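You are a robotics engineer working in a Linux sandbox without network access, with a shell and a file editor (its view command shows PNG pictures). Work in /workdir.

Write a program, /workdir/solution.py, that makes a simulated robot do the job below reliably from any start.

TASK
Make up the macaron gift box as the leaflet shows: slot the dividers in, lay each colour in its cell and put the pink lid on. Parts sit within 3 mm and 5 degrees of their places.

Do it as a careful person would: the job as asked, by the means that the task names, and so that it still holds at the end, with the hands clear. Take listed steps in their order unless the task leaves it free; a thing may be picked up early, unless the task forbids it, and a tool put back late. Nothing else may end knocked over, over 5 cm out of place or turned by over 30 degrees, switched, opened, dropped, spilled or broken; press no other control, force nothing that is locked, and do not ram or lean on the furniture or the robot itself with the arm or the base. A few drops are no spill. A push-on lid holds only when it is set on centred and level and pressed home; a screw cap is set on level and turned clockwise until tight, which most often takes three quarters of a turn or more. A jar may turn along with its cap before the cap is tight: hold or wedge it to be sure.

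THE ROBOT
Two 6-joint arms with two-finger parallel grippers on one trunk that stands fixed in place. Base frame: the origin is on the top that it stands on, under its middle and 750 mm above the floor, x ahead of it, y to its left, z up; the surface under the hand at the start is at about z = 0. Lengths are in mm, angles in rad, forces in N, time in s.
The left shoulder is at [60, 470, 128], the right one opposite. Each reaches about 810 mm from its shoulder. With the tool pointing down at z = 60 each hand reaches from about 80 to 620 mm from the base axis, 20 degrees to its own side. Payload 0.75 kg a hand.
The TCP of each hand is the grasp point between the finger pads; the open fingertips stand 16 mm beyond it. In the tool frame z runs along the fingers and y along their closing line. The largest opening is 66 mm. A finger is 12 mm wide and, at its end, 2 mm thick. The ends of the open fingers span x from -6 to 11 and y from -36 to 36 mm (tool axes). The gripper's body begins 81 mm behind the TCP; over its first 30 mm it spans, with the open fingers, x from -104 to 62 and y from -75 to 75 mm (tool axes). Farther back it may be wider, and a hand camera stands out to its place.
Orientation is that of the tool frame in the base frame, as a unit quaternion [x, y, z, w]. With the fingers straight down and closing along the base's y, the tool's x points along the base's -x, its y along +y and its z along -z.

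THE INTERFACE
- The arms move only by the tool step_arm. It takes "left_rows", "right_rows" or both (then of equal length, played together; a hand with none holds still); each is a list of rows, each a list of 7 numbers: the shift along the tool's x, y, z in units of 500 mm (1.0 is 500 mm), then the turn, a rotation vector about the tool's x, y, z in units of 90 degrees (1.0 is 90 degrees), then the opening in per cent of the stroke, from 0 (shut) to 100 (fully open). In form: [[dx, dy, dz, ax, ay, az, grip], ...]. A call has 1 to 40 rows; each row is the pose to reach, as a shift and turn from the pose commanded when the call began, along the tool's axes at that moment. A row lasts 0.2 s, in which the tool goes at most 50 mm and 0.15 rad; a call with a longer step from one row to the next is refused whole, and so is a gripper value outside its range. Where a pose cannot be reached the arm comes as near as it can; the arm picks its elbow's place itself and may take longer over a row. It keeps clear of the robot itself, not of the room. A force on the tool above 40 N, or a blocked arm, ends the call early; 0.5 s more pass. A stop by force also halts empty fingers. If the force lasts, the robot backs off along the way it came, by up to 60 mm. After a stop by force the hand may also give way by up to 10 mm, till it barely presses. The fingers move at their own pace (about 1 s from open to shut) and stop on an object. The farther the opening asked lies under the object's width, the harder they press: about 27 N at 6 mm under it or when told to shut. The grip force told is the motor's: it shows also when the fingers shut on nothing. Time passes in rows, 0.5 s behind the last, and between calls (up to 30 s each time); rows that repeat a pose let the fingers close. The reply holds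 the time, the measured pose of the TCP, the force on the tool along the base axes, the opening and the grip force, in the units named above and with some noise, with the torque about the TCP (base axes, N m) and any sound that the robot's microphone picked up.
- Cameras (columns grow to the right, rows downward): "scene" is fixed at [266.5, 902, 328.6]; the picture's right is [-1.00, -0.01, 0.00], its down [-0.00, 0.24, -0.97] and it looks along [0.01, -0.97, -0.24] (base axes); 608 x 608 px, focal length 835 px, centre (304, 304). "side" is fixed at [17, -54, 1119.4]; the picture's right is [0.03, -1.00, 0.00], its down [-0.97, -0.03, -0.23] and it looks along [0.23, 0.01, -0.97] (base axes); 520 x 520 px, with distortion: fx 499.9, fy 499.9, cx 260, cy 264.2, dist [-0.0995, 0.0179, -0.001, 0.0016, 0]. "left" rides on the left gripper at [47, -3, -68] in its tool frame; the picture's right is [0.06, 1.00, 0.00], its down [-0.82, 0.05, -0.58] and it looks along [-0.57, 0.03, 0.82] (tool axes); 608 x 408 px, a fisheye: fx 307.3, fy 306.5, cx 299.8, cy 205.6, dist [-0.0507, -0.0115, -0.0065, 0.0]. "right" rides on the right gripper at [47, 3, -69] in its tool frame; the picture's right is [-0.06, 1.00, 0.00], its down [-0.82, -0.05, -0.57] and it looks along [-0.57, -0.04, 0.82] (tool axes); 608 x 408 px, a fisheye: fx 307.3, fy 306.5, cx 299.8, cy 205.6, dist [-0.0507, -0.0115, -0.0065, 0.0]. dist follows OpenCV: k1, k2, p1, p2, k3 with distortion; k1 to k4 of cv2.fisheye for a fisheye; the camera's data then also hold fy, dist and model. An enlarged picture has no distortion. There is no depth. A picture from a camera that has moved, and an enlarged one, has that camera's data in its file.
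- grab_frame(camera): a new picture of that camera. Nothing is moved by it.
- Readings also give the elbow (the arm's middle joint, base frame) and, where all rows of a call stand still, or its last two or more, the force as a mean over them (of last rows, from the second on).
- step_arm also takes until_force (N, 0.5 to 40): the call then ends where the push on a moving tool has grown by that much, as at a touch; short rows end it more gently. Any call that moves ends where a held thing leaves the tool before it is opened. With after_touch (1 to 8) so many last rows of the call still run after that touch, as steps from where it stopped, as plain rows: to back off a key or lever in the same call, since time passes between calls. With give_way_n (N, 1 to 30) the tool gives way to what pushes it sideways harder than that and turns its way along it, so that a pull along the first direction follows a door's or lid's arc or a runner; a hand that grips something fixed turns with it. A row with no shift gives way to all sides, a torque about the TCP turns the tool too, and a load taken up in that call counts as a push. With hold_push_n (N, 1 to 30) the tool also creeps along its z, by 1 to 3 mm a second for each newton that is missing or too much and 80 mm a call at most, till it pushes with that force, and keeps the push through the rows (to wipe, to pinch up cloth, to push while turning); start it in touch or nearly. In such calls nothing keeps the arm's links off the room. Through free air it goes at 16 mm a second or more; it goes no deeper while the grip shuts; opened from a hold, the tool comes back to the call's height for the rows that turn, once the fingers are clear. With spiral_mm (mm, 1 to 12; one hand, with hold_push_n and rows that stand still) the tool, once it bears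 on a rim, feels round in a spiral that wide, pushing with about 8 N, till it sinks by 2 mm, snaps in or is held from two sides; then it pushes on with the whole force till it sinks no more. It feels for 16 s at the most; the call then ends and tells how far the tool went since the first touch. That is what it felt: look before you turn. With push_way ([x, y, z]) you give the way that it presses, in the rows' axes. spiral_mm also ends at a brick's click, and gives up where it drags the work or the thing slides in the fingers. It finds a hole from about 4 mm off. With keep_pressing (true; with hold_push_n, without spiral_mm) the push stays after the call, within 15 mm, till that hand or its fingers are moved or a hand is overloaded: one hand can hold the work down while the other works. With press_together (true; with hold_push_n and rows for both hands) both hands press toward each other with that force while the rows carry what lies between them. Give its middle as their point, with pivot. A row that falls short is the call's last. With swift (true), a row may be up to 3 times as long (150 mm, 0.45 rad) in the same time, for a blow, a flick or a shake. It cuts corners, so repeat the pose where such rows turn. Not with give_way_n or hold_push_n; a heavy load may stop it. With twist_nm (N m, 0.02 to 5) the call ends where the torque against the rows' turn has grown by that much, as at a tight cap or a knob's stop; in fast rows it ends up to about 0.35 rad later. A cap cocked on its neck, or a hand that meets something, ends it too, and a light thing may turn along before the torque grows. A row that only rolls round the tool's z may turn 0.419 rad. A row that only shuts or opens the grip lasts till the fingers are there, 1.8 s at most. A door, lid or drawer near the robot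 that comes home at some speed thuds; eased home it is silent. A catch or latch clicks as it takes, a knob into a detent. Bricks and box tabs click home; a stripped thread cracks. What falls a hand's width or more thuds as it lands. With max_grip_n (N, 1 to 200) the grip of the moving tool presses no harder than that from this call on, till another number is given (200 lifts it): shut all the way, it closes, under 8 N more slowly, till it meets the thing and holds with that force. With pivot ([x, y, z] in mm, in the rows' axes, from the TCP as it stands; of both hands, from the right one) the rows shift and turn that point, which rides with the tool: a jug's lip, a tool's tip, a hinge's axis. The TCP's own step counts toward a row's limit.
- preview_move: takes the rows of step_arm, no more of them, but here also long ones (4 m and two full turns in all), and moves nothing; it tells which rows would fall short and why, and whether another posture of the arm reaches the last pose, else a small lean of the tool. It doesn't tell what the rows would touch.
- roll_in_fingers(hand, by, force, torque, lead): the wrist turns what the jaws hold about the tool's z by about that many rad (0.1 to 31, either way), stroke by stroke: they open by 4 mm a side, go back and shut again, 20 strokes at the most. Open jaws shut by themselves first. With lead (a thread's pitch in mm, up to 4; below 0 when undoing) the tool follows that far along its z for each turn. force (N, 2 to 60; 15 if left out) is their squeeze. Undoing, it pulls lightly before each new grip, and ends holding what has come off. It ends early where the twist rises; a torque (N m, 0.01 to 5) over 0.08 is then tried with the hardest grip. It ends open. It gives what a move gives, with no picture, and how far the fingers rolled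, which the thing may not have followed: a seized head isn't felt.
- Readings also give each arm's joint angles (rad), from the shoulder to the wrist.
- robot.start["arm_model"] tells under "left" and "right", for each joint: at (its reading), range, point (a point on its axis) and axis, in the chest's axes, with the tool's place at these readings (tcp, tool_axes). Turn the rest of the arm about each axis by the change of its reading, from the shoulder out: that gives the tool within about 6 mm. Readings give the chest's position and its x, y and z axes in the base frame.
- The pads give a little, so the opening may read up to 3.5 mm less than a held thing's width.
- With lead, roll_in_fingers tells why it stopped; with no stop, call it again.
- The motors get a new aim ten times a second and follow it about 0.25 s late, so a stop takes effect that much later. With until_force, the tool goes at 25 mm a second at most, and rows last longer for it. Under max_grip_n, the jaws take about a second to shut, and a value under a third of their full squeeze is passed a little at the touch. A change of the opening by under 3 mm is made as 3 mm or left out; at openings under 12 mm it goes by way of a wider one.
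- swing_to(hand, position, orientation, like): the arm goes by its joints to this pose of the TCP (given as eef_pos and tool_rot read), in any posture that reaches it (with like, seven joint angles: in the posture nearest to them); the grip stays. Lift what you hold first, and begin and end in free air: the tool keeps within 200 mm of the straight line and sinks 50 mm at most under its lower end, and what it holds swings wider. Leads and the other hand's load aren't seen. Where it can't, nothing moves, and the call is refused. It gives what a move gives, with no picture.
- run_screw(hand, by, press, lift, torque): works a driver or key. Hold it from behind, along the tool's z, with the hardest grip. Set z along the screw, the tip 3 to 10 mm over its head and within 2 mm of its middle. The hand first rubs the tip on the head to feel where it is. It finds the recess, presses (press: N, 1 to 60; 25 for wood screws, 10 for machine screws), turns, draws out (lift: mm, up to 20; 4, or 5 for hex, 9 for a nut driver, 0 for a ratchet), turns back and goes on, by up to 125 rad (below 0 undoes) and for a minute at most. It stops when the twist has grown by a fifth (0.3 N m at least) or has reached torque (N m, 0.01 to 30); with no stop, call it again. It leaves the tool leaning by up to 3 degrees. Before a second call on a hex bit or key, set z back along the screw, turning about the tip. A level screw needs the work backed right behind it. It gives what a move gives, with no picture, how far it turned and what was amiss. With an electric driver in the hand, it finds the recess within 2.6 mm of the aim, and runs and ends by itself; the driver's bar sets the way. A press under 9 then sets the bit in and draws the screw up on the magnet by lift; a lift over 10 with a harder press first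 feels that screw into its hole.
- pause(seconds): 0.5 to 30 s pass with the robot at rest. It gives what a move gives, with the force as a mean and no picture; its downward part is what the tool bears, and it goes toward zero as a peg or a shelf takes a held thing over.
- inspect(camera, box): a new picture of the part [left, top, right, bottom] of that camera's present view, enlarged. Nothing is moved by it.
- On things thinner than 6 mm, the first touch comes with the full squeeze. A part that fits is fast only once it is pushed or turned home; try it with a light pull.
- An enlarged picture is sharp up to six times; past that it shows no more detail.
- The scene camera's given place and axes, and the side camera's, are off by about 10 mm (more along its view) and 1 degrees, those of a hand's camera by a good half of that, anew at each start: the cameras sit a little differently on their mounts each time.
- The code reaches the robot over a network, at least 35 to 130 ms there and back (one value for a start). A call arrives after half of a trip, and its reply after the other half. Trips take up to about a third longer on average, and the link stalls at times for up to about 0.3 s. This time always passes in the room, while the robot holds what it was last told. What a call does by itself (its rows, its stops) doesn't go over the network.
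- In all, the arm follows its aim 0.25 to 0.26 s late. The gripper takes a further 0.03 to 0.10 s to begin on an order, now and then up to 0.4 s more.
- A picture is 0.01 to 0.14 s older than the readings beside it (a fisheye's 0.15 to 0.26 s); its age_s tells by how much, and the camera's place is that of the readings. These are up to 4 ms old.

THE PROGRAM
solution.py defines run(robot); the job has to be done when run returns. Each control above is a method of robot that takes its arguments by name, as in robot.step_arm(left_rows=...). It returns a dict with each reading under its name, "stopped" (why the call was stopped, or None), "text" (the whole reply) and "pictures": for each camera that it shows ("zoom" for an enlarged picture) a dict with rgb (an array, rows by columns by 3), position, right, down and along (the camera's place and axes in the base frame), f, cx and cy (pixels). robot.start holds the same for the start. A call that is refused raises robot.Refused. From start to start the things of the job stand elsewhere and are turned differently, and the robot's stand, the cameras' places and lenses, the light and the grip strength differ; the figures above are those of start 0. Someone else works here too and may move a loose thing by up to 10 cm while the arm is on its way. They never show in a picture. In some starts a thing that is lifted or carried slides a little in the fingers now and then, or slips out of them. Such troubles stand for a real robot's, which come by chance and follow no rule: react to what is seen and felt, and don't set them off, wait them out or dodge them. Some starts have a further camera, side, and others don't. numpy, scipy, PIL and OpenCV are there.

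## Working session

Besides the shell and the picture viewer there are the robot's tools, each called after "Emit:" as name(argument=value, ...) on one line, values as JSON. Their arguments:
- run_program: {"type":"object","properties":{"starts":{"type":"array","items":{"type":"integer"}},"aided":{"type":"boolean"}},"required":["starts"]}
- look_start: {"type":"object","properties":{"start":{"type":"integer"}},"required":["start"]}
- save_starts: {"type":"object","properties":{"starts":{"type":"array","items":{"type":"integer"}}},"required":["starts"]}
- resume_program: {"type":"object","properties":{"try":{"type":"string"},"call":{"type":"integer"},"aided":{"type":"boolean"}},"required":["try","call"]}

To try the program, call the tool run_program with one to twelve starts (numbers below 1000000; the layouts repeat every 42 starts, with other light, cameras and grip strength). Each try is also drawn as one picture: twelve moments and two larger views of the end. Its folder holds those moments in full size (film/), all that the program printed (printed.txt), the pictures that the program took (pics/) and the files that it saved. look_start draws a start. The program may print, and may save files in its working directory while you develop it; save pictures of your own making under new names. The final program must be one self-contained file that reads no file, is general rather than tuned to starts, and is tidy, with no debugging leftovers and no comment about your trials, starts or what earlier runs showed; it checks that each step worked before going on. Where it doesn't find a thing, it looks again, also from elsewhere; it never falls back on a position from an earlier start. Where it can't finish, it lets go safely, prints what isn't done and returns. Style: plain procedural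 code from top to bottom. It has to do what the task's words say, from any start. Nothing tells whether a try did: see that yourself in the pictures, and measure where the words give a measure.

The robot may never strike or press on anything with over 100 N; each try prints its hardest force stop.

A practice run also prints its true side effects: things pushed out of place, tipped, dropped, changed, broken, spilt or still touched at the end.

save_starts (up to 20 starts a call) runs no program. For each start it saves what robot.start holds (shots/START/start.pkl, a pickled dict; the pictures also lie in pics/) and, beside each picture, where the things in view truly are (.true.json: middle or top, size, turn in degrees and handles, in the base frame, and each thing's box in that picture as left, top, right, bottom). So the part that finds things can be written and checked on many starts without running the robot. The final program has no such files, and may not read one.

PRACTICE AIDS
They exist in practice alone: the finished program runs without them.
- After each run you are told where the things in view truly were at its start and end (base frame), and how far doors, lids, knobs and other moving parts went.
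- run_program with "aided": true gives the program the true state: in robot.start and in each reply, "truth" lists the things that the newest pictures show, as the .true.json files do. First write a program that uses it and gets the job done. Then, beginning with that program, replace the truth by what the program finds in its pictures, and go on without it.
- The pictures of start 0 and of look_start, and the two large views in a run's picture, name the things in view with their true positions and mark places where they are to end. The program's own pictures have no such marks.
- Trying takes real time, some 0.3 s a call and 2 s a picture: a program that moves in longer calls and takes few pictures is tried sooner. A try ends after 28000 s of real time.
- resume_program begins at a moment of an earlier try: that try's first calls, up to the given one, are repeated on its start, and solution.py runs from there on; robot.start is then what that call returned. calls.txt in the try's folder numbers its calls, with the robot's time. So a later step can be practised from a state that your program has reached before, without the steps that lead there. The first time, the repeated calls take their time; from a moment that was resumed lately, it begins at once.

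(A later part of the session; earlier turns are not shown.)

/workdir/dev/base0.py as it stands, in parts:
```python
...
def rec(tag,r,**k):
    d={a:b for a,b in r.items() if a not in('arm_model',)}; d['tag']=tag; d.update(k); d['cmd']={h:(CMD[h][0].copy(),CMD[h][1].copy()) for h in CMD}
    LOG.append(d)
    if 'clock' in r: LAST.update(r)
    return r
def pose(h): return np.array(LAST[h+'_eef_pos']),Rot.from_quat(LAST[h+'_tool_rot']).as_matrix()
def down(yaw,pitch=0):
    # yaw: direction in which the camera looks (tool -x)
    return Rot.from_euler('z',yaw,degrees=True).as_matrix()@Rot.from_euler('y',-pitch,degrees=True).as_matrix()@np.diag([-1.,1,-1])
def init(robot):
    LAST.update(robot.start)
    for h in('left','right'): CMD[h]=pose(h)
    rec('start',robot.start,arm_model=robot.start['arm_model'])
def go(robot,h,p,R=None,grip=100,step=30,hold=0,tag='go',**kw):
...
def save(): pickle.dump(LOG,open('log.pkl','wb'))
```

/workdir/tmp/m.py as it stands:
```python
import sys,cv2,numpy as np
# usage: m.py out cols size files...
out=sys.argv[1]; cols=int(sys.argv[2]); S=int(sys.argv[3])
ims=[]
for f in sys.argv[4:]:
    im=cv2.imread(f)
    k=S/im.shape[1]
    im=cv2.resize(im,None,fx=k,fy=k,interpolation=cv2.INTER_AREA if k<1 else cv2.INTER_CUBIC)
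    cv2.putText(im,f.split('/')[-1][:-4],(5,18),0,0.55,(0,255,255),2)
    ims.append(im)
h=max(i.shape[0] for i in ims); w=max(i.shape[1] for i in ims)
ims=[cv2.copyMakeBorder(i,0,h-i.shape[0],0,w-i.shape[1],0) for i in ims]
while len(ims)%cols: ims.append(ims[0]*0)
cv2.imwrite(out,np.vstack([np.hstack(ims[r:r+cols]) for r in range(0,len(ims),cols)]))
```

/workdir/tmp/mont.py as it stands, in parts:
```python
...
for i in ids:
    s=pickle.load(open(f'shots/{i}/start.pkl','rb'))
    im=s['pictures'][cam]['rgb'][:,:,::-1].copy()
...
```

Emit:
run_program(starts=[0])

```text
start 0: the program ran to its end; ended at 131 s after 150 calls; force stops 0; side effects: none; picture: runs/004_start0/film.png
truly, at the start (base frame, mm): gift box middle [252.0, -35.0, 13.0], turned 130.0 degrees; long divider middle [288.0, -325.0, 20.0], turned -86.0 degrees; short divider middle [192.0, -332.0, 20.0], turned -86.0 degrees; short divider middle [224.0, -330.0, 20.0], turned -86.0 degrees; short divider middle [256.0, -327.0, 20.0], turned -86.0 degrees; red macaron middle [297.0, 273.0, 17.0], turned -67.0 degrees; orange macaron middle [393.0, 236.0, 17.0], turned -30.0 degrees; blue macaron middle [201.0, 311.0, 17.0], turned 7.0 degrees; beige macaron middle [259.0, 177.0, 17.0], turned 44.0 degrees; blue macaron middle [326.0, 206.0, 17.0], turned -56.0 degrees; beige macaron middle [268.0, 340.0, 17.0], turned -19.0 degrees; red macaron middle [364.0, 303.0, 17.0], turned 18.0 degrees; orange macaron middle [230.0, 244.0, 17.0], turned 55.0 degrees; gift box lid middle [478.0, -359.0, 26.0], turned 115.0 degrees; square tray middle [297.0, 273.0, 6.0], turned -67.0 degrees; black macaron middle [335.0, 369.0, 17.0], turned -67.0 degrees
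truly, at the end (base frame, mm): gift box middle [252.0, -35.0, 13.0], turned 130.0 degrees; long divider middle [288.0, -325.0, 20.0], turned -86.0 degrees; short divider middle [192.0, -332.0, 20.0], turned -86.0 degrees; short divider middle [224.0, -330.0, 20.0], turned -86.0 degrees; short divider middle [256.0, -327.0, 20.0], turned -86.0 degrees; red macaron middle [297.0, 273.0, 17.0], turned -67.0 degrees; orange macaron middle [393.0, 236.0, 17.0], turned -30.0 degrees; blue macaron middle [201.0, 311.0, 17.0], turned 7.0 degrees; beige macaron middle [259.0, 177.0, 17.0], turned 44.0 degrees; blue macaron middle [326.0, 206.0, 17.0], turned -56.0 degrees; beige macaron middle [268.0, 340.0, 17.0], turned -19.0 degrees; red macaron middle [364.0, 303.0, 17.0], turned 18.0 degrees; orange macaron middle [230.0, 244.0, 17.0], turned 55.0 degrees; gift box lid middle [478.0, -359.0, 26.0], turned 115.0 degrees; black macaron middle [335.0, 369.0, 17.0], turned -67.0 degrees; square tray middle [297.0, 273.0, 6.0], turned -67.0 degrees
```

```bash
cd /workdir; cat > dev/kin.py <<'E'
import numpy as np
from scipy.spatial.transform import Rotation as Rot
def fk(m,q,jac=False):
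    R=np.eye(3); t=np.zeros(3); ax=[];pt=[]
    for i in range(7):
        a=np.array(m['axis'][i],float)
        if not a.any(): ax.append(a); pt.append(a); continue
        a/=np.linalg.norm(a); p=np.array(m['point'][i],float)
        aw=R@a; pw=R@p+t; ax.append(aw); pt.append(pw)
        Q=Rot.from_rotvec(aw*(q[i]-m['at'][i])).as_matrix()
        R=Q@R; t=Q@(t-pw)+pw
    P=R@np.array(m['tcp'])+t; RR=R@Rot.from_matrix(np.array(m['tool_axes']).T).as_matrix()
    if jac:
        J=np.array([np.r_[np.cross(a,P-p),a] for a,p in zip(ax,pt)]).T
        return P+[0,0,128],RR,J
    return P+[0,0,128],RR
def ik(m,p,R,q):
    q=np.array(q,float)
    for _ in range(20):
        P,RR,J=fk(m,q,True)
        e=np.r_[p-P,Rot.from_matrix(R@RR.T).as_rotvec()]
        q=q+np.linalg.lstsq(J,e,rcond=None)[0]
        if np.abs(e).max()<1e-6: break
    return q
E
cat > tmp/an1.py <<'E'
import pickle,sys,numpy as np
sys.path.insert(0,'dev'); from kin import *
L=pickle.load(open(sys.argv[1],'rb')); h='right'
m=L[0]['arm_model'][h]
np.set_printoptions(precision=1,suppress=True,linewidth=200,floatmode='fixed')
import matplotlib; matplotlib.use('Agg'); import matplotlib.pyplot as plt
QC=[];QM=[];PC=[];PM=[]
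for d in L[2:]:
    p=np.array(d[h+'_eef_pos']); R=Rot.from_quat(d[h+'_tool_rot']).as_matrix(); q=np.array(d[h+'_joint angles'])
    pc,Rc=d['cmd'][h]; qc=ik(m,pc,Rc,q); P,RR=fk(m,q)
    QC.append(qc);QM.append(q);PC.append(np.r_[pc,np.degrees(Rot.from_matrix(Rc@np.diag([-1,1,-1])).as_rotvec())]);PM.append(np.r_[p,np.degrees(Rot.from_matrix(R@np.diag([-1,1,-1])).as_rotvec())])
print(P-p)
QC,QM,PC,PM=map(np.array,(QC,QM,PC,PM))
f,a=plt.subplots(6,2,figsize=(16,12))
for k,j in enumerate([0,1,3,4,5,6]):
    a[k,0].plot(QC[:,j]*1000,'.-');a[k,0].plot(QM[:,j]*1000,'.-');a[k,1].plot(PC[:,k],'.-');a[k,1].plot(PM[:,k],'.-');a[k,0].grid();a[k,1].grid()
plt.tight_layout();plt.savefig('tmp/a.png',dpi=90)
E
python3 tmp/an1.py runs/004_start0/log.pkl
```

```text
Traceback (most recent call last):
  File "/workdir/tmp/an1.py", line 6, in <module>
    import matplotlib; matplotlib.use('Agg'); import matplotlib.pyplot as plt
    ^^^^^^^^^^^^^^^^^
ModuleNotFoundError: No module named 'matplotlib'
```

```bash
cd /workdir; pip list 2>/dev/null | head -30; cat > dev/plot.py <<'E'
import numpy as np, cv2
COL=[(200,60,0),(0,100,255),(0,160,0),(0,0,200),(160,0,160),(0,160,160)]
def panel(series,title='',W=800,H=180,xs=None,dots=False):
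    im=np.full((H,W,3),255,np.uint8)
    allv=np.concatenate([np.asarray(s,float) for s in series]); allv=allv[np.isfinite(allv)]; lo,hi=allv.min(),allv.max(); hi+=1e-9
    pad=(hi-lo)*.06; lo-=pad; hi+=pad
    st=10**np.floor(np.log10((hi-lo)/3)); st*= 5 if (hi-lo)/st>20 else 2 if (hi-lo)/st>8 else 1
    for v in np.arange(np.ceil(lo/st)*st,hi,st):
        y=int(H-(v-lo)/(hi-lo)*H); cv2.line(im,(45,y),(W,y),(220,220,220)); cv2.putText(im,'%.4g'%v,(0,y+4),0,.38,(0,0,0))
    if xs is None: xs=[np.arange(len(s)) for s in series]
    x0=min(np.min(x) for x in xs); x1=max(np.max(x) for x in xs)+1e-9
    for k,(s,x) in enumerate(zip(series,xs)):
        P=np.c_[50+(np.asarray(x)-x0)/(x1-x0)*(W-55),H-(np.asarray(s,float)-lo)/(hi-lo)*H]; P=P[np.isfinite(P).all(1)].round().astype(np.int32)
        if not dots: cv2.polylines(im,[P],False,COL[k%6],1,cv2.LINE_AA)
        for p in P: cv2.circle(im,tuple(int(v) for v in p),1 if not dots else 2,COL[k%6],-1)
    cv2.putText(im,title+' x:%.4g..%.4g'%(x0,x1),(55,12),0,.45,(0,0,0)); cv2.rectangle(im,(0,0),(W-1,H-1),(0,0,0))
    return im
def grid(ps,cols,out):
    while len(ps)%cols: ps.append(ps[0]*0+255)
    cv2.imwrite(out,np.vstack([np.hstack(ps[r:r+cols]) for r in range(0,len(ps),cols)]))
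E
python3 - <<'E'
s=open('/workdir/tmp/an1.py').read()
s=s.replace("import matplotlib; matplotlib.use('Agg'); import matplotlib.pyplot as plt","from plot import *")
s=s[:s.index('f,a=plt')]+'''ps=[]
for k,j in enumerate([0,1,3,4,5,6]):
    ps+=[panel([QC[:,j]*1000,QM[:,j]*1000],'q%d'%j),panel([PC[:,k],PM[:,k]],'xyzabc'[k])]
grid(ps,2,'tmp/a.png')
'''
open('/workdir/tmp/an1.py','w').write(s)
E
python3 tmp/an1.py runs/004_start0/log.pkl
```

```text
[-0.0 -0.1 -0.2]
```

View /workdir/tmp/a.png

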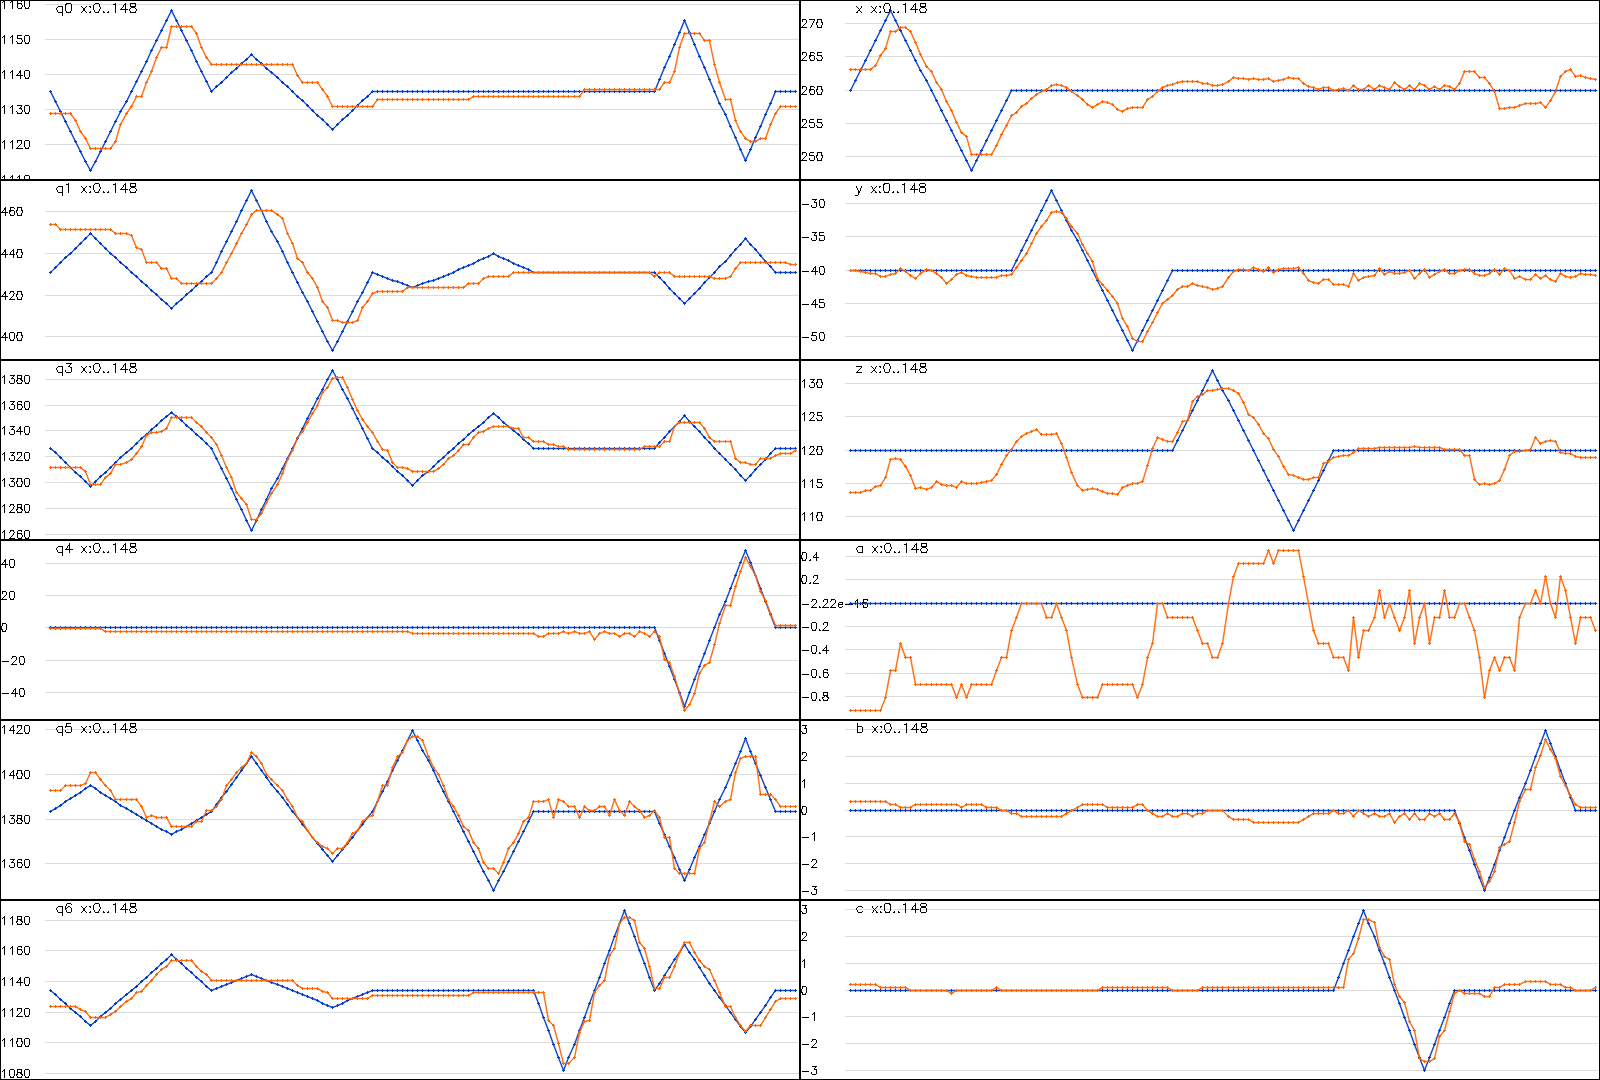

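```bash
cd /workdir; cat >> dev/base0.py <<'E'
def proj(c,P):
    P=np.atleast_2d(np.array(P,float))-c['position']; X=P@np.array([c['right'],c['down'],c['along']]).T
    if c.get('model')=='fisheye':
        r=np.hypot(X[:,0],X[:,1]); t=np.arctan2(r,X[:,2]); k=c['dist']; td=t*(1+k[0]*t**2+k[1]*t**4+k[2]*t**6+k[3]*t**8)
        return np.c_[c['f']*td*X[:,0]/r+c['cx'],c['fy']*td*X[:,1]/r+c['cy']]
    return np.c_[c['f']*X[:,0]/X[:,2]+c['cx'],c['f']*X[:,1]/X[:,2]+c['cy']]
def grab(robot,cam,tag='grab'): return rec(tag,robot.grab_frame(camera=cam))['pictures'][cam]
def zoom(robot,cam,c,P,size,tag='zoom'):
    u,v=proj(c,P)[0]; H,W=c['rgb'].shape[:2]; u=np.clip(u,size/2,W-size/2); v=np.clip(v,size/2,H-size/2)
    return rec(tag,robot.inspect(camera=cam,box=[int(u-size/2),int(v-size/2),int(u+size/2),int(v+size/2)]))
E
cat dev/base0.py > solution.py; cat >> solution.py <<'E'
def run(robot):
    init(robot)
    go(robot,'left',[300,330,230],down(0))
    h='right'
    B=np.array([252,-35,0.]); a=np.radians(-50); ex=np.array([np.cos(a),np.sin(a),0]); ey=np.array([-np.sin(a),np.cos(a),0]); ez=np.array([0,0,1.])
    # along the box
    go(robot,h,B-70*ex+130*ez,down(-50),hold=3); c=grab(robot,h); zoom(robot,h,c,B+13*ez,260)
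    go(robot,h,B+40*ex+60*ez,down(-50),hold=3); c=grab(robot,h); zoom(robot,h,c,B+100*ex+15*ez,100)
    go(robot,h,B+130*ex+60*ez,down(-50),hold=3); c=grab(robot,h); zoom(robot,h,c,B+100*ex+25*ez,100)
    go(robot,h,B+100*ez,down(0),hold=0)
    go(robot,h,B+60*ez,down(40),hold=3); c=grab(robot,h); zoom(robot,h,c,B+50*ey+15*ez,100); zoom(robot,h,c,B-50*ey+25*ez,100)
    go(robot,h,B+80*ey+60*ez,down(40),hold=3); c=grab(robot,h); zoom(robot,h,c,B+50*ey+25*ez,100)
    go(robot,h,B-90*ey+80*ex+50*ez,down(40),hold=3); c=grab(robot,h); zoom(robot,h,c,B-50*ey+100*ex+15*ez,100)
    go(robot,h,B-90*ey+80*ex+140*ez,down(4))
    # rack
    go(robot,h,[200,-332,140],down(4),hold=3); c=grab(robot,h);zoom(robot,h,c,[250,-327,20],260)
    go(robot,h,[235,-328,60],down(4),hold=3); c=grab(robot,h);zoom(robot,h,c,[288,-325,20],100); zoom(robot,h,c,[256,-327,20],140); zoom(robot,h,c,[288,-240,20],100)
    go(robot,h,[130,-335,50],down(4),hold=3); c=grab(robot,h);zoom(robot,h,c,[192,-332,20],160)
    go(robot,h,[288,-300,120],down(4))
    go(robot,h,[288,-325,70],down(94),hold=3); c=grab(robot,h)
    # lid
    go(robot,h,[288,-325,150],down(94))
    go(robot,h,[440,-375,150],down(25),hold=3); c=grab(robot,h);zoom(robot,h,c,[478,-359,30],300)
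    go(robot,h,[478,-359,90],down(25),hold=3); c=grab(robot,h);zoom(robot,h,c,[478,-359,45],150)
    go(robot,h,[478,-359,90],down(115),hold=3); c=grab(robot,h);zoom(robot,h,c,[478,-359,45],200)
    go(robot,h,[330,-100,150],down(90),grip=60,hold=3); c=grab(robot,'scene'); zoom(robot,'scene',c,[330,-100,180],120)
    go(robot,h,[330,-100,150],down(0),grip=60,hold=3); zoom(robot,'scene',c,[330,-100,180],120);zoom(robot,'scene',c,[330,-100,250],300)
    save()
E
```

```text
(no output)
```

Emit:
run_program(starts=[0])

```text
start 0: the program ran to its end; ended at 52 s after 52 calls; force stops 0; side effects: none; picture: runs/005_start0/film.png
truly, at the start (base frame, mm): gift box middle [252.0, -35.0, 13.0], turned 130.0 degrees; long divider middle [288.0, -325.0, 20.0], turned -86.0 degrees; short divider middle [192.0, -332.0, 20.0], turned -86.0 degrees; short divider middle [224.0, -330.0, 20.0], turned -86.0 degrees; short divider middle [256.0, -327.0, 20.0], turned -86.0 degrees; red macaron middle [297.0, 273.0, 17.0], turned -67.0 degrees; orange macaron middle [393.0, 236.0, 17.0], turned -30.0 degrees; blue macaron middle [201.0, 311.0, 17.0], turned 7.0 degrees; beige macaron middle [259.0, 177.0, 17.0], turned 44.0 degrees; blue macaron middle [326.0, 206.0, 17.0], turned -56.0 degrees; beige macaron middle [268.0, 340.0, 17.0], turned -19.0 degrees; red macaron middle [364.0, 303.0, 17.0], turned 18.0 degrees; orange macaron middle [230.0, 244.0, 17.0], turned 55.0 degrees; gift box lid middle [478.0, -359.0, 26.0], turned 115.0 degrees; square tray middle [297.0, 273.0, 6.0], turned -67.0 degrees; black macaron middle [335.0, 369.0, 17.0], turned -67.0 degrees
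truly, at the end (base frame, mm): gift box middle [252.0, -35.0, 13.0], turned 130.0 degrees; long divider middle [288.0, -325.0, 20.0], turned -86.0 degrees; short divider middle [192.0, -332.0, 20.0], turned -86.0 degrees; short divider middle [224.0, -330.0, 20.0], turned -86.0 degrees; short divider middle [256.0, -327.0, 20.0], turned -86.0 degrees; red macaron middle [297.0, 273.0, 17.0], turned -67.0 degrees; orange macaron middle [393.0, 236.0, 17.0], turned -30.0 degrees; blue macaron middle [201.0, 311.0, 17.0], turned 7.0 degrees; beige macaron middle [259.0, 177.0, 17.0], turned 44.0 degrees; blue macaron middle [326.0, 206.0, 17.0], turned -56.0 degrees; beige macaron middle [268.0, 340.0, 17.0], turned -19.0 degrees; red macaron middle [364.0, 303.0, 17.0], turned 18.0 degrees; orange macaron middle [230.0, 244.0, 17.0], turned 55.0 degrees; gift box lid middle [478.0, -359.0, 26.0], turned 115.0 degrees; black macaron middle [335.0, 369.0, 17.0], turned -67.0 degrees; square tray middle [297.0, 273.0, 6.0], turned -67.0 degrees
```

```bash
cd /workdir; ls runs/005_start0/pics/*zoom.png | wc -l; python3 tmp/m.py tmp/a.png 3 608 $(ls runs/005_start0/pics/*zoom.png | head -9);python3 tmp/m.py tmp/b.png 3 608 $(ls runs/005_start0/pics/*zoom.png | tail -n +10)
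```

```text
18
```

View /workdir/tmp/a.png

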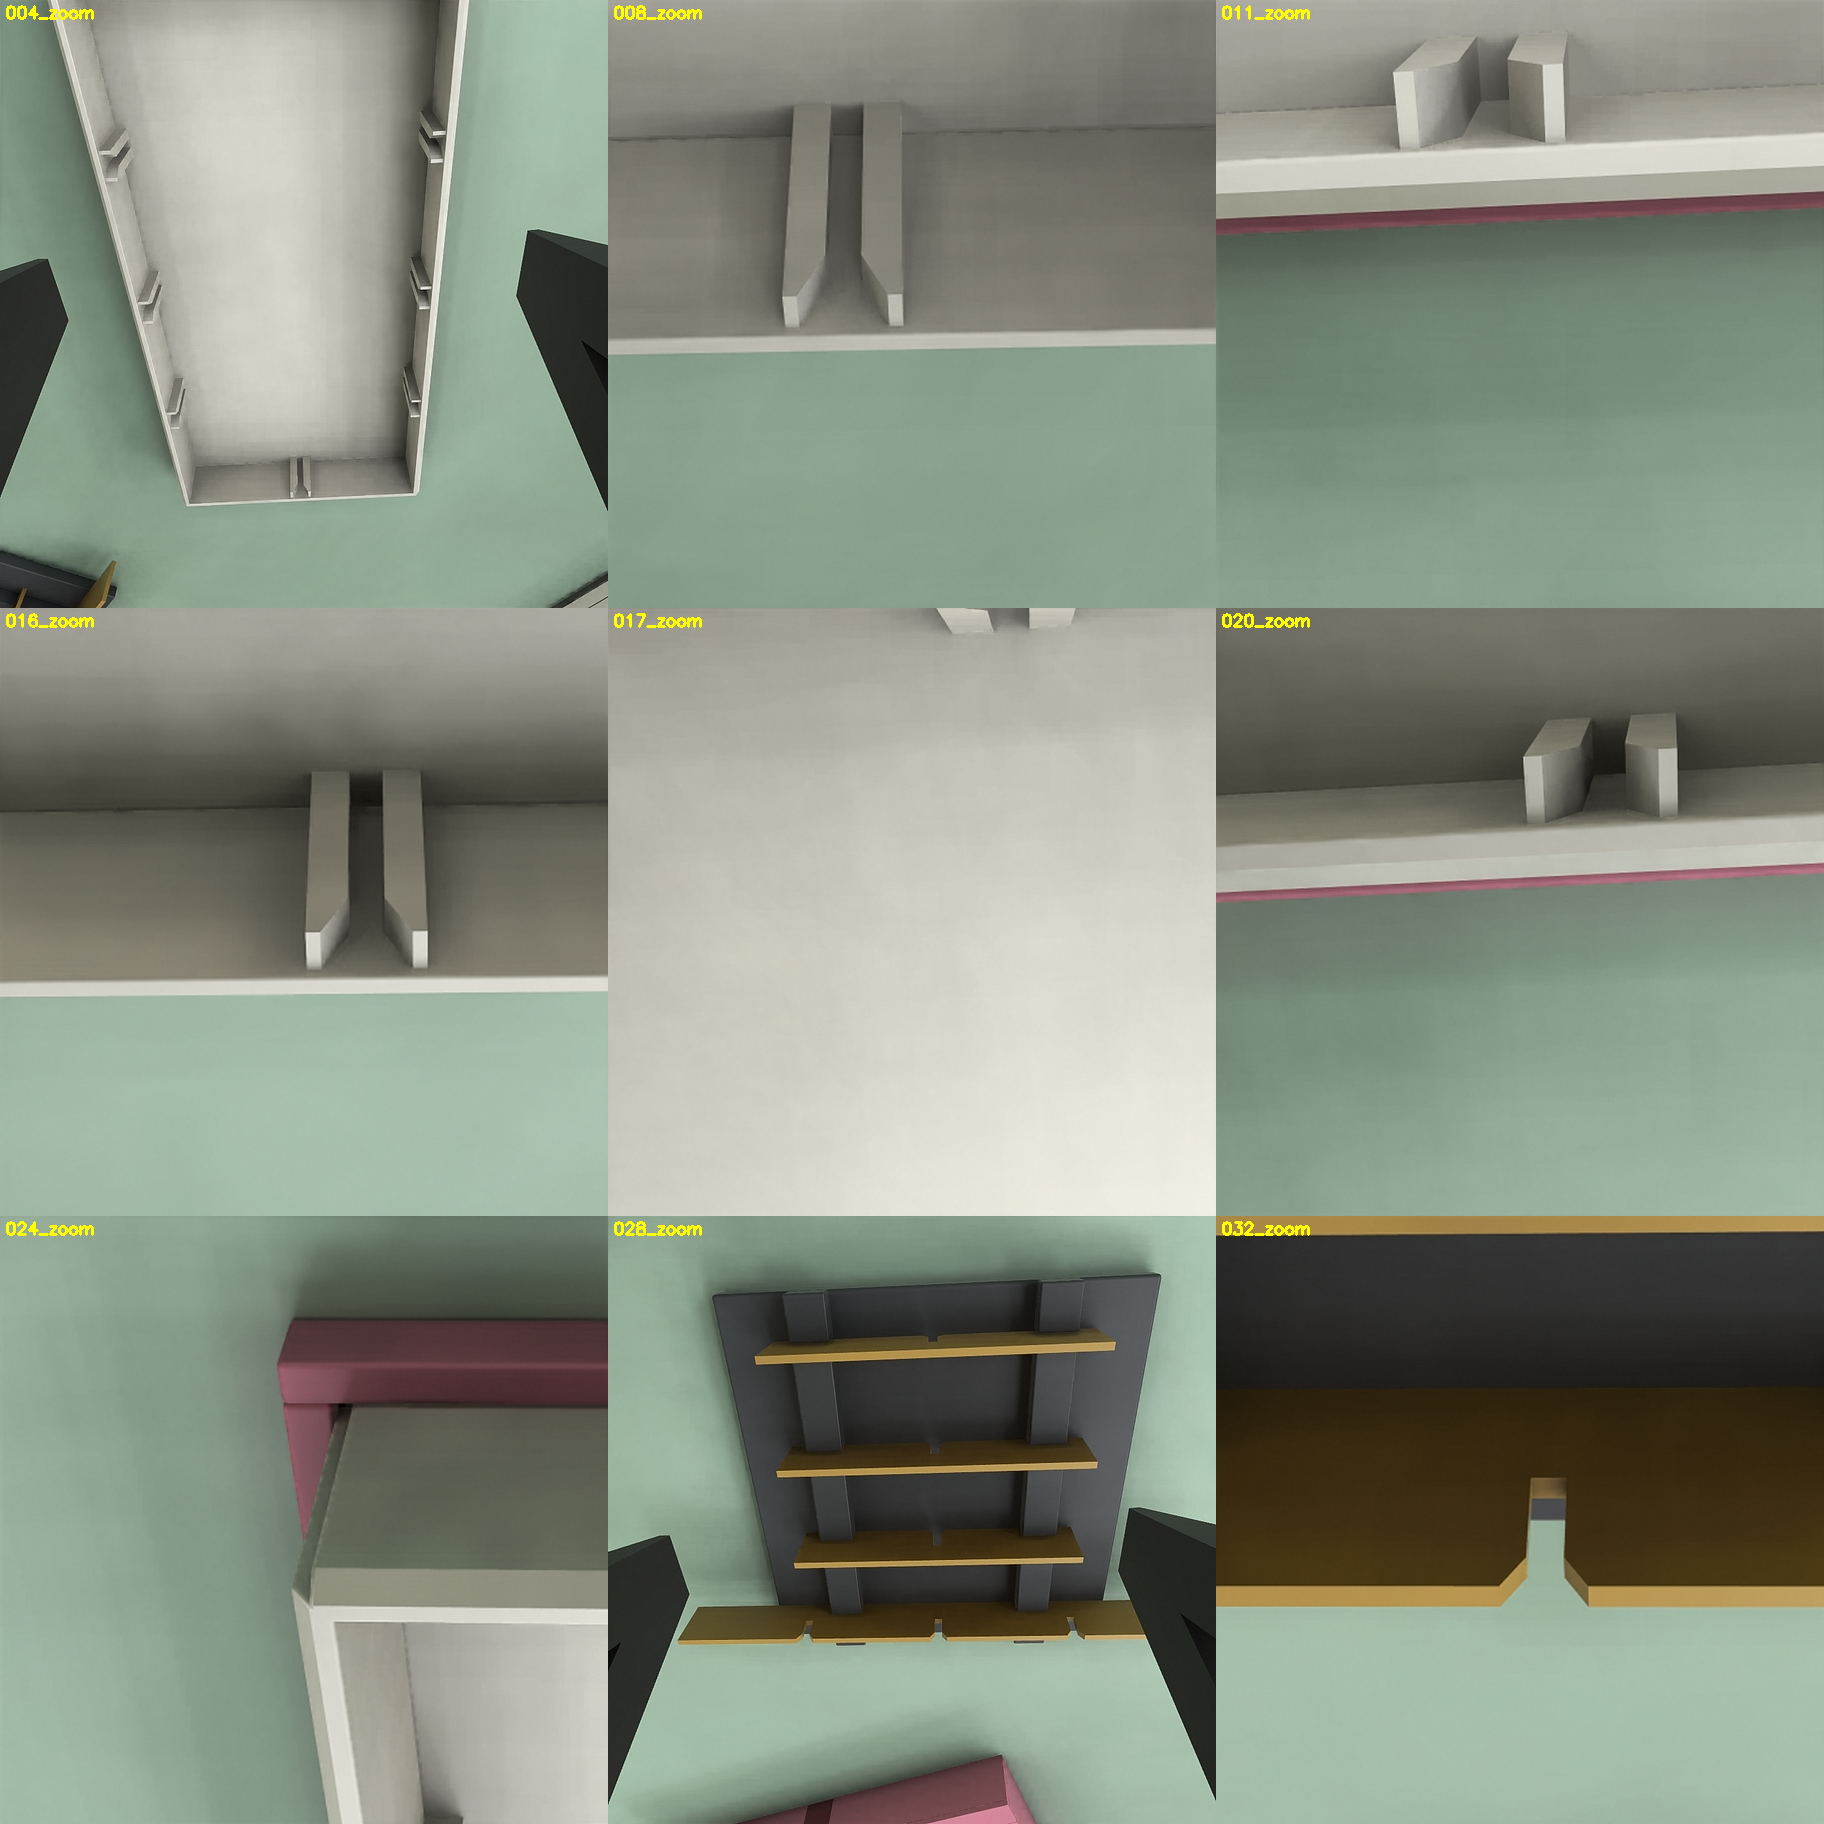

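View /workdir/tmp/b.png

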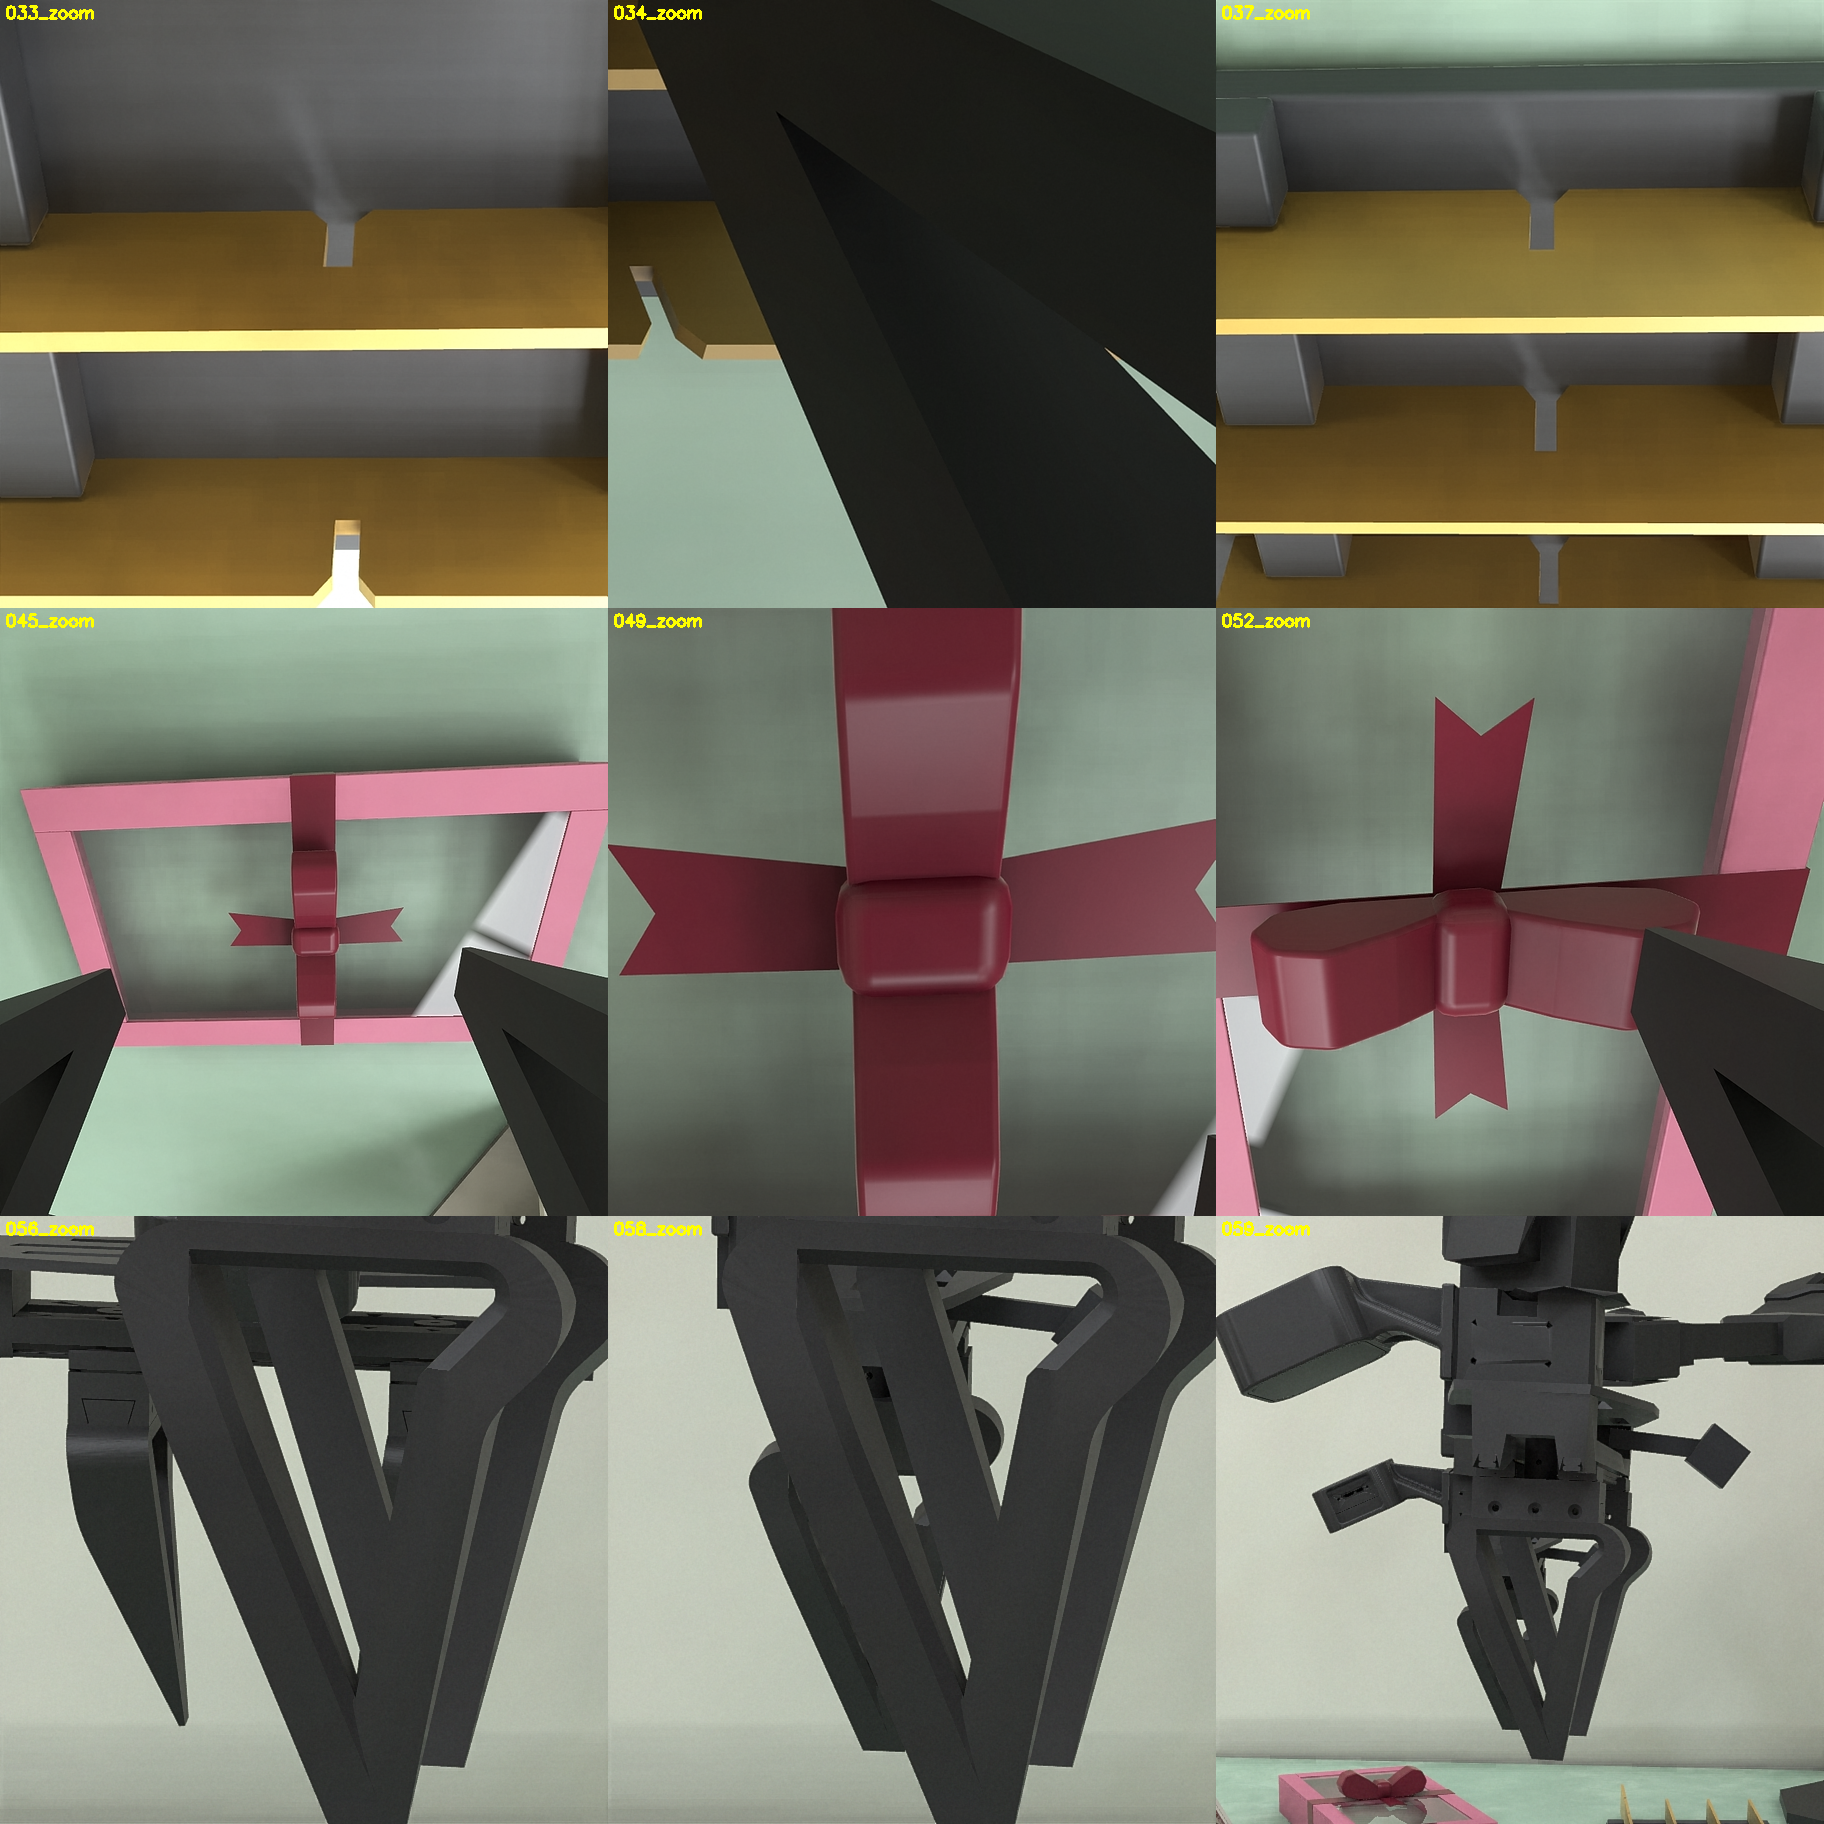

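```bash
cd /workdir; cat > dev/truth.py <<'E'
import json,glob,numpy as np
def truth(i):
    th={}
    for f in glob.glob(f'/workdir/shots/{i}/pics/*.true.json'):
        for t in json.load(open(f))['things']: th[(t['name'],tuple(t['centre']))]=t
    return list(th.values())
E
cat > tmp/reach.py <<'E'
import sys; sys.path.insert(0,'dev'); from truth import *
import pickle
Ls=np.array([60,470]);Rs=np.array([60,-470])
m=pickle.load(open('shots/0/start.pkl','rb'))['arm_model']['right']; P=np.array(m['point']); print([np.linalg.norm(P[a]-P[b]).round(1) for a,b in[(1,3),(3,5)]],np.linalg.norm(P[5]-m['tcp']))
for i in range(32):
    T=truth(i); b=[t for t in T if t['name']=='gift box'][0]; c=np.array(b['centre'][:2]); a=np.radians(b['yaw']); ex=np.array([np.cos(a),np.sin(a)]); ey=np.array([-ex[1],ex[0]])
    cells=[c+ex*x+ey*y for x in(-75,-25,25,75) for y in(-25,25)]
    sl=[c+ex*x for x in(-50,0,50)]
    lid=[t for t in T if 'lid' in t['name']][0]['centre'][:2]
    mac=[t['centre'][:2] for t in T if 'macaron' in t['name'] and 'black' not in t['name']]
    dv=[t['centre'][:2] for t in T if 'ivider' in t['name']]
    d=lambda S,P:np.linalg.norm(np.array(P)-S,axis=-1).round().astype(int)
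    print(i,'L cells',d(Ls,cells).min(),d(Ls,cells).max(),'R cells',d(Rs,cells).min(),d(Rs,cells).max(),'centre L/R',d(Ls,c),d(Rs,c),'R slots',d(Rs,sl).max(),'lid',d(Rs,lid),'mac',d(Ls,mac).min(),d(Ls,mac).max(),'div',d(Rs,dv).min(),d(Rs,dv).max())
E
python3 tmp/reach.py
```

```text
[np.float64(305.9), np.float64(300.0)] 199.7534980920234
0 L cells 461 619 R cells 424 534 centre L/R 540 475 R slots 500 lid 432 mac 213 407 div 191 270
1 L cells 562 720 R cells 522 634 centre L/R 641 575 R slots 599 lid 408 mac 229 433 div 191 283
2 L cells 506 625 R cells 477 599 centre L/R 563 536 R slots 564 lid 428 mac 193 395 div 271 358
3 L cells 519 597 R cells 461 606 centre L/R 553 533 R slots 571 lid 473 mac 277 484 div 282 353
4 L cells 542 632 R cells 387 508 centre L/R 584 445 R slots 473 lid 387 mac 173 374 div 212 225
5 L cells 472 627 R cells 430 587 centre L/R 550 509 R slots 554 lid 370 mac 225 425 div 243 261
6 L cells 543 696 R cells 463 611 centre L/R 619 536 R slots 576 lid 443 mac 187 392 div 277 333
7 L cells 559 677 R cells 345 413 centre L/R 616 373 R slots 382 lid 490 mac 356 561 div 199 295
8 L cells 457 579 R cells 458 531 centre L/R 516 490 R slots 500 lid 425 mac 283 482 div 207 280
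9 L cells 452 607 R cells 357 515 centre L/R 529 436 R slots 483 lid 453 mac 203 394 div 227 254
10 L cells 420 573 R cells 421 535 centre L/R 496 475 R slots 501 lid 486 mac 188 395 div 252 305
11 L cells 537 607 R cells 436 582 centre L/R 568 508 R slots 547 lid 417 mac 218 415 div 211 235
12 L cells 469 618 R cells 559 652 centre L/R 543 602 R slots 619 lid 453 mac 268 474 div 323 373
13 L cells 454 605 R cells 519 673 centre L/R 529 596 R slots 639 lid 543 mac 252 442 div 278 336
14 L cells 447 602 R cells 462 544 centre L/R 524 498 R slots 512 lid 399 mac 236 443 div 209 299
15 L cells 445 599 R cells 449 590 centre L/R 522 518 R slots 555 lid 428 mac 273 471 div 166 229
16 L cells 523 669 R cells 385 451 centre L/R 595 412 R slots 421 lid 453 mac 220 407 div 245 301
17 L cells 412 560 R cells 455 547 centre L/R 485 496 R slots 514 lid 354 mac 218 392 div 209 250
18 L cells 483 606 R cells 420 479 centre L/R 542 445 R slots 450 lid 291 mac 275 456 div 188 249
19 L cells 511 596 R cells 462 604 centre L/R 549 532 R slots 568 lid 474 mac 157 348 div 245 334
20 L cells 534 614 R cells 408 541 centre L/R 570 472 R slots 506 lid 411 mac 175 380 div 198 255
21 L cells 531 664 R cells 403 558 centre L/R 596 480 R slots 530 lid 501 mac 294 451 div 201 294
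22 L cells 475 632 R cells 526 583 centre L/R 553 551 R slots 555 lid 314 mac 245 451 div 244 283
23 L cells 478 632 R cells 404 562 centre L/R 555 483 R slots 530 lid 367 mac 186 381 div 228 238
24 L cells 508 665 R cells 400 555 centre L/R 587 477 R slots 521 lid 405 mac 228 425 div 218 264
25 L cells 535 690 R cells 413 567 centre L/R 612 490 R slots 532 lid 341 mac 252 438 div 167 243
26 L cells 594 724 R cells 415 574 centre L/R 658 494 R slots 542 lid 479 mac 305 476 div 212 272
27 L cells 472 629 R cells 433 527 centre L/R 551 475 R slots 494 lid 422 mac 158 350 div 157 246
28 L cells 452 587 R cells 578 697 centre L/R 518 635 R slots 662 lid 508 mac 179 371 div 424 451
29 L cells 509 666 R cells 334 491 centre L/R 587 412 R slots 457 lid 459 mac 252 406 div 219 285
30 L cells 529 624 R cells 392 503 centre L/R 573 444 R slots 468 lid 342 mac 248 452 div 240 248
31 L cells 477 635 R cells 367 491 centre L/R 556 426 R slots 456 lid 536 mac 266 470 div 290 360
```

```bash
cd /workdir; cat > tmp/px.py <<'E'
import pickle,cv2,numpy as np
out=[]
for i,(x,y) in[(1,(290,170)),(3,(280,10)),(5,(165,35)),(9,(430,90))]:
    s=pickle.load(open(f'shots/{i}/start.pkl','rb')); im=s['pictures']['right']['rgb'][y:y+60,x:x+80].astype(np.float32)
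    l=np.log(im+4); c1=l[...,0]-l[...,1]; c2=l[...,2]-l[...,1]
    g=lambda c:np.repeat(np.clip(128+(c-np.median(c))*300,0,255)[...,None],3,2)
    out.append(cv2.resize(np.hstack([im[...,::-1],g(c1),g(c2)]).astype(np.uint8),None,fx=5,fy=5,interpolation=0))
cv2.imwrite('tmp/a.png',np.vstack(out))
for i in range(0,32,3):
    s=pickle.load(open(f'shots/{i}/start.pkl','rb'))
    for h in('left','right'):
        c=s['pictures'][h]; from scipy.spatial.transform import Rotation as R
        T=R.from_quat(s[h+'_tool_rot']).as_matrix()
        print(i,h,c['f'],c['cx'],c['cy'],c['rgb'].shape[:2],(T.T@(c['position']-s[h+'_eef_pos'])).round(1),(T.T@c['along']).round(3),(T.T@c['right']).round(3))
E
python3 tmp/px.py
```

```text
0 left 307.3 299.8 205.6 (408, 608) [ 46.7  -2.9 -68.7] [-0.574  0.035  0.818] [0.061 0.998 0.   ]
0 right 307.3 299.8 205.6 (408, 608) [ 47.2   2.6 -68.7] [-0.574 -0.033  0.818] [-0.059  0.998 -0.001]
3 left 307.3 299.8 205.6 (408, 608) [ 46.9  -2.5 -68.6] [-0.576  0.035  0.817] [ 0.06   0.998 -0.001]
3 right 307.3 299.8 205.6 (408, 608) [ 46.7   3.  -68.8] [-0.574 -0.035  0.818] [-0.061  0.998 -0.   ]
6 left 307.3 299.8 205.6 (408, 608) [ 47.3  -2.5 -69. ] [-0.573  0.035  0.819] [ 0.06   0.998 -0.001]
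6 right 307.3 299.8 205.6 (408, 608) [ 46.8   3.3 -68.7] [-0.573 -0.033  0.819] [-0.06   0.998 -0.002]
9 left 307.3 299.8 205.6 (408, 608) [ 47.3  -3.  -68.9] [-0.574  0.035  0.818] [0.061 0.998 0.001]
9 right 307.3 299.8 205.6 (408, 608) [ 47.2   3.  -68.7] [-0.575 -0.033  0.817] [-0.058  0.998 -0.001]
12 left 307.3 299.8 205.6 (408, 608) [ 46.5  -2.9 -68.8] [-0.575  0.036  0.818] [ 0.061  0.998 -0.001]
12 right 307.3 299.8 205.6 (408, 608) [ 46.7   2.3 -68.6] [-0.574 -0.033  0.818] [-0.058  0.998  0.   ]
15 left 307.3 299.8 205.6 (408, 608) [ 46.9  -3.2 -68.6] [-0.575  0.033  0.817] [0.059 0.998 0.001]
15 right 307.3 299.8 205.6 (408, 608) [ 46.4   2.6 -68.6] [-0.574 -0.035  0.818] [-0.062  0.998 -0.   ]
18 left 307.3 299.8 205.6 (408, 608) [ 47.1  -3.1 -68.8] [-0.573  0.034  0.819] [0.06  0.998 0.001]
18 right 307.3 299.8 205.6 (408, 608) [ 47.5   2.5 -68.4] [-0.573 -0.034  0.819] [-0.058  0.998  0.001]
21 left 307.3 299.8 205.6 (408, 608) [ 48.9  -2.9 -67.6] [-0.575  0.033  0.818] [0.058 0.998 0.   ]
21 right 307.3 299.8 205.6 (408, 608) [ 47.2   2.4 -68.5] [-0.573 -0.034  0.819] [-0.061  0.998 -0.001]
24 left 307.3 299.8 205.6 (408, 608) [ 46.7  -3.  -68.7] [-0.575  0.034  0.818] [0.059 0.998 0.   ]
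24 right 307.3 299.8 205.6 (408, 608) [ 47.    1.8 -68.7] [-0.575 -0.034  0.818] [-0.059  0.998 -0.   ]
27 left 307.3 299.8 205.6 (408, 608) [ 46.6  -2.4 -68.7] [-0.574  0.034  0.818] [0.06  0.998 0.001]
27 right 307.3 299.8 205.6 (408, 608) [ 46.6   2.6 -68.3] [-0.575 -0.034  0.817] [-0.058  0.998  0.   ]
30 left 307.3 299.8 205.6 (408, 608) [ 47.2  -2.8 -68.8] [-0.576  0.036  0.817] [ 0.062  0.998 -0.   ]
30 right 307.3 299.8 205.6 (408, 608) [ 46.9   3.  -68.5] [-0.575 -0.033  0.818] [-0.058  0.998 -0.001]
```

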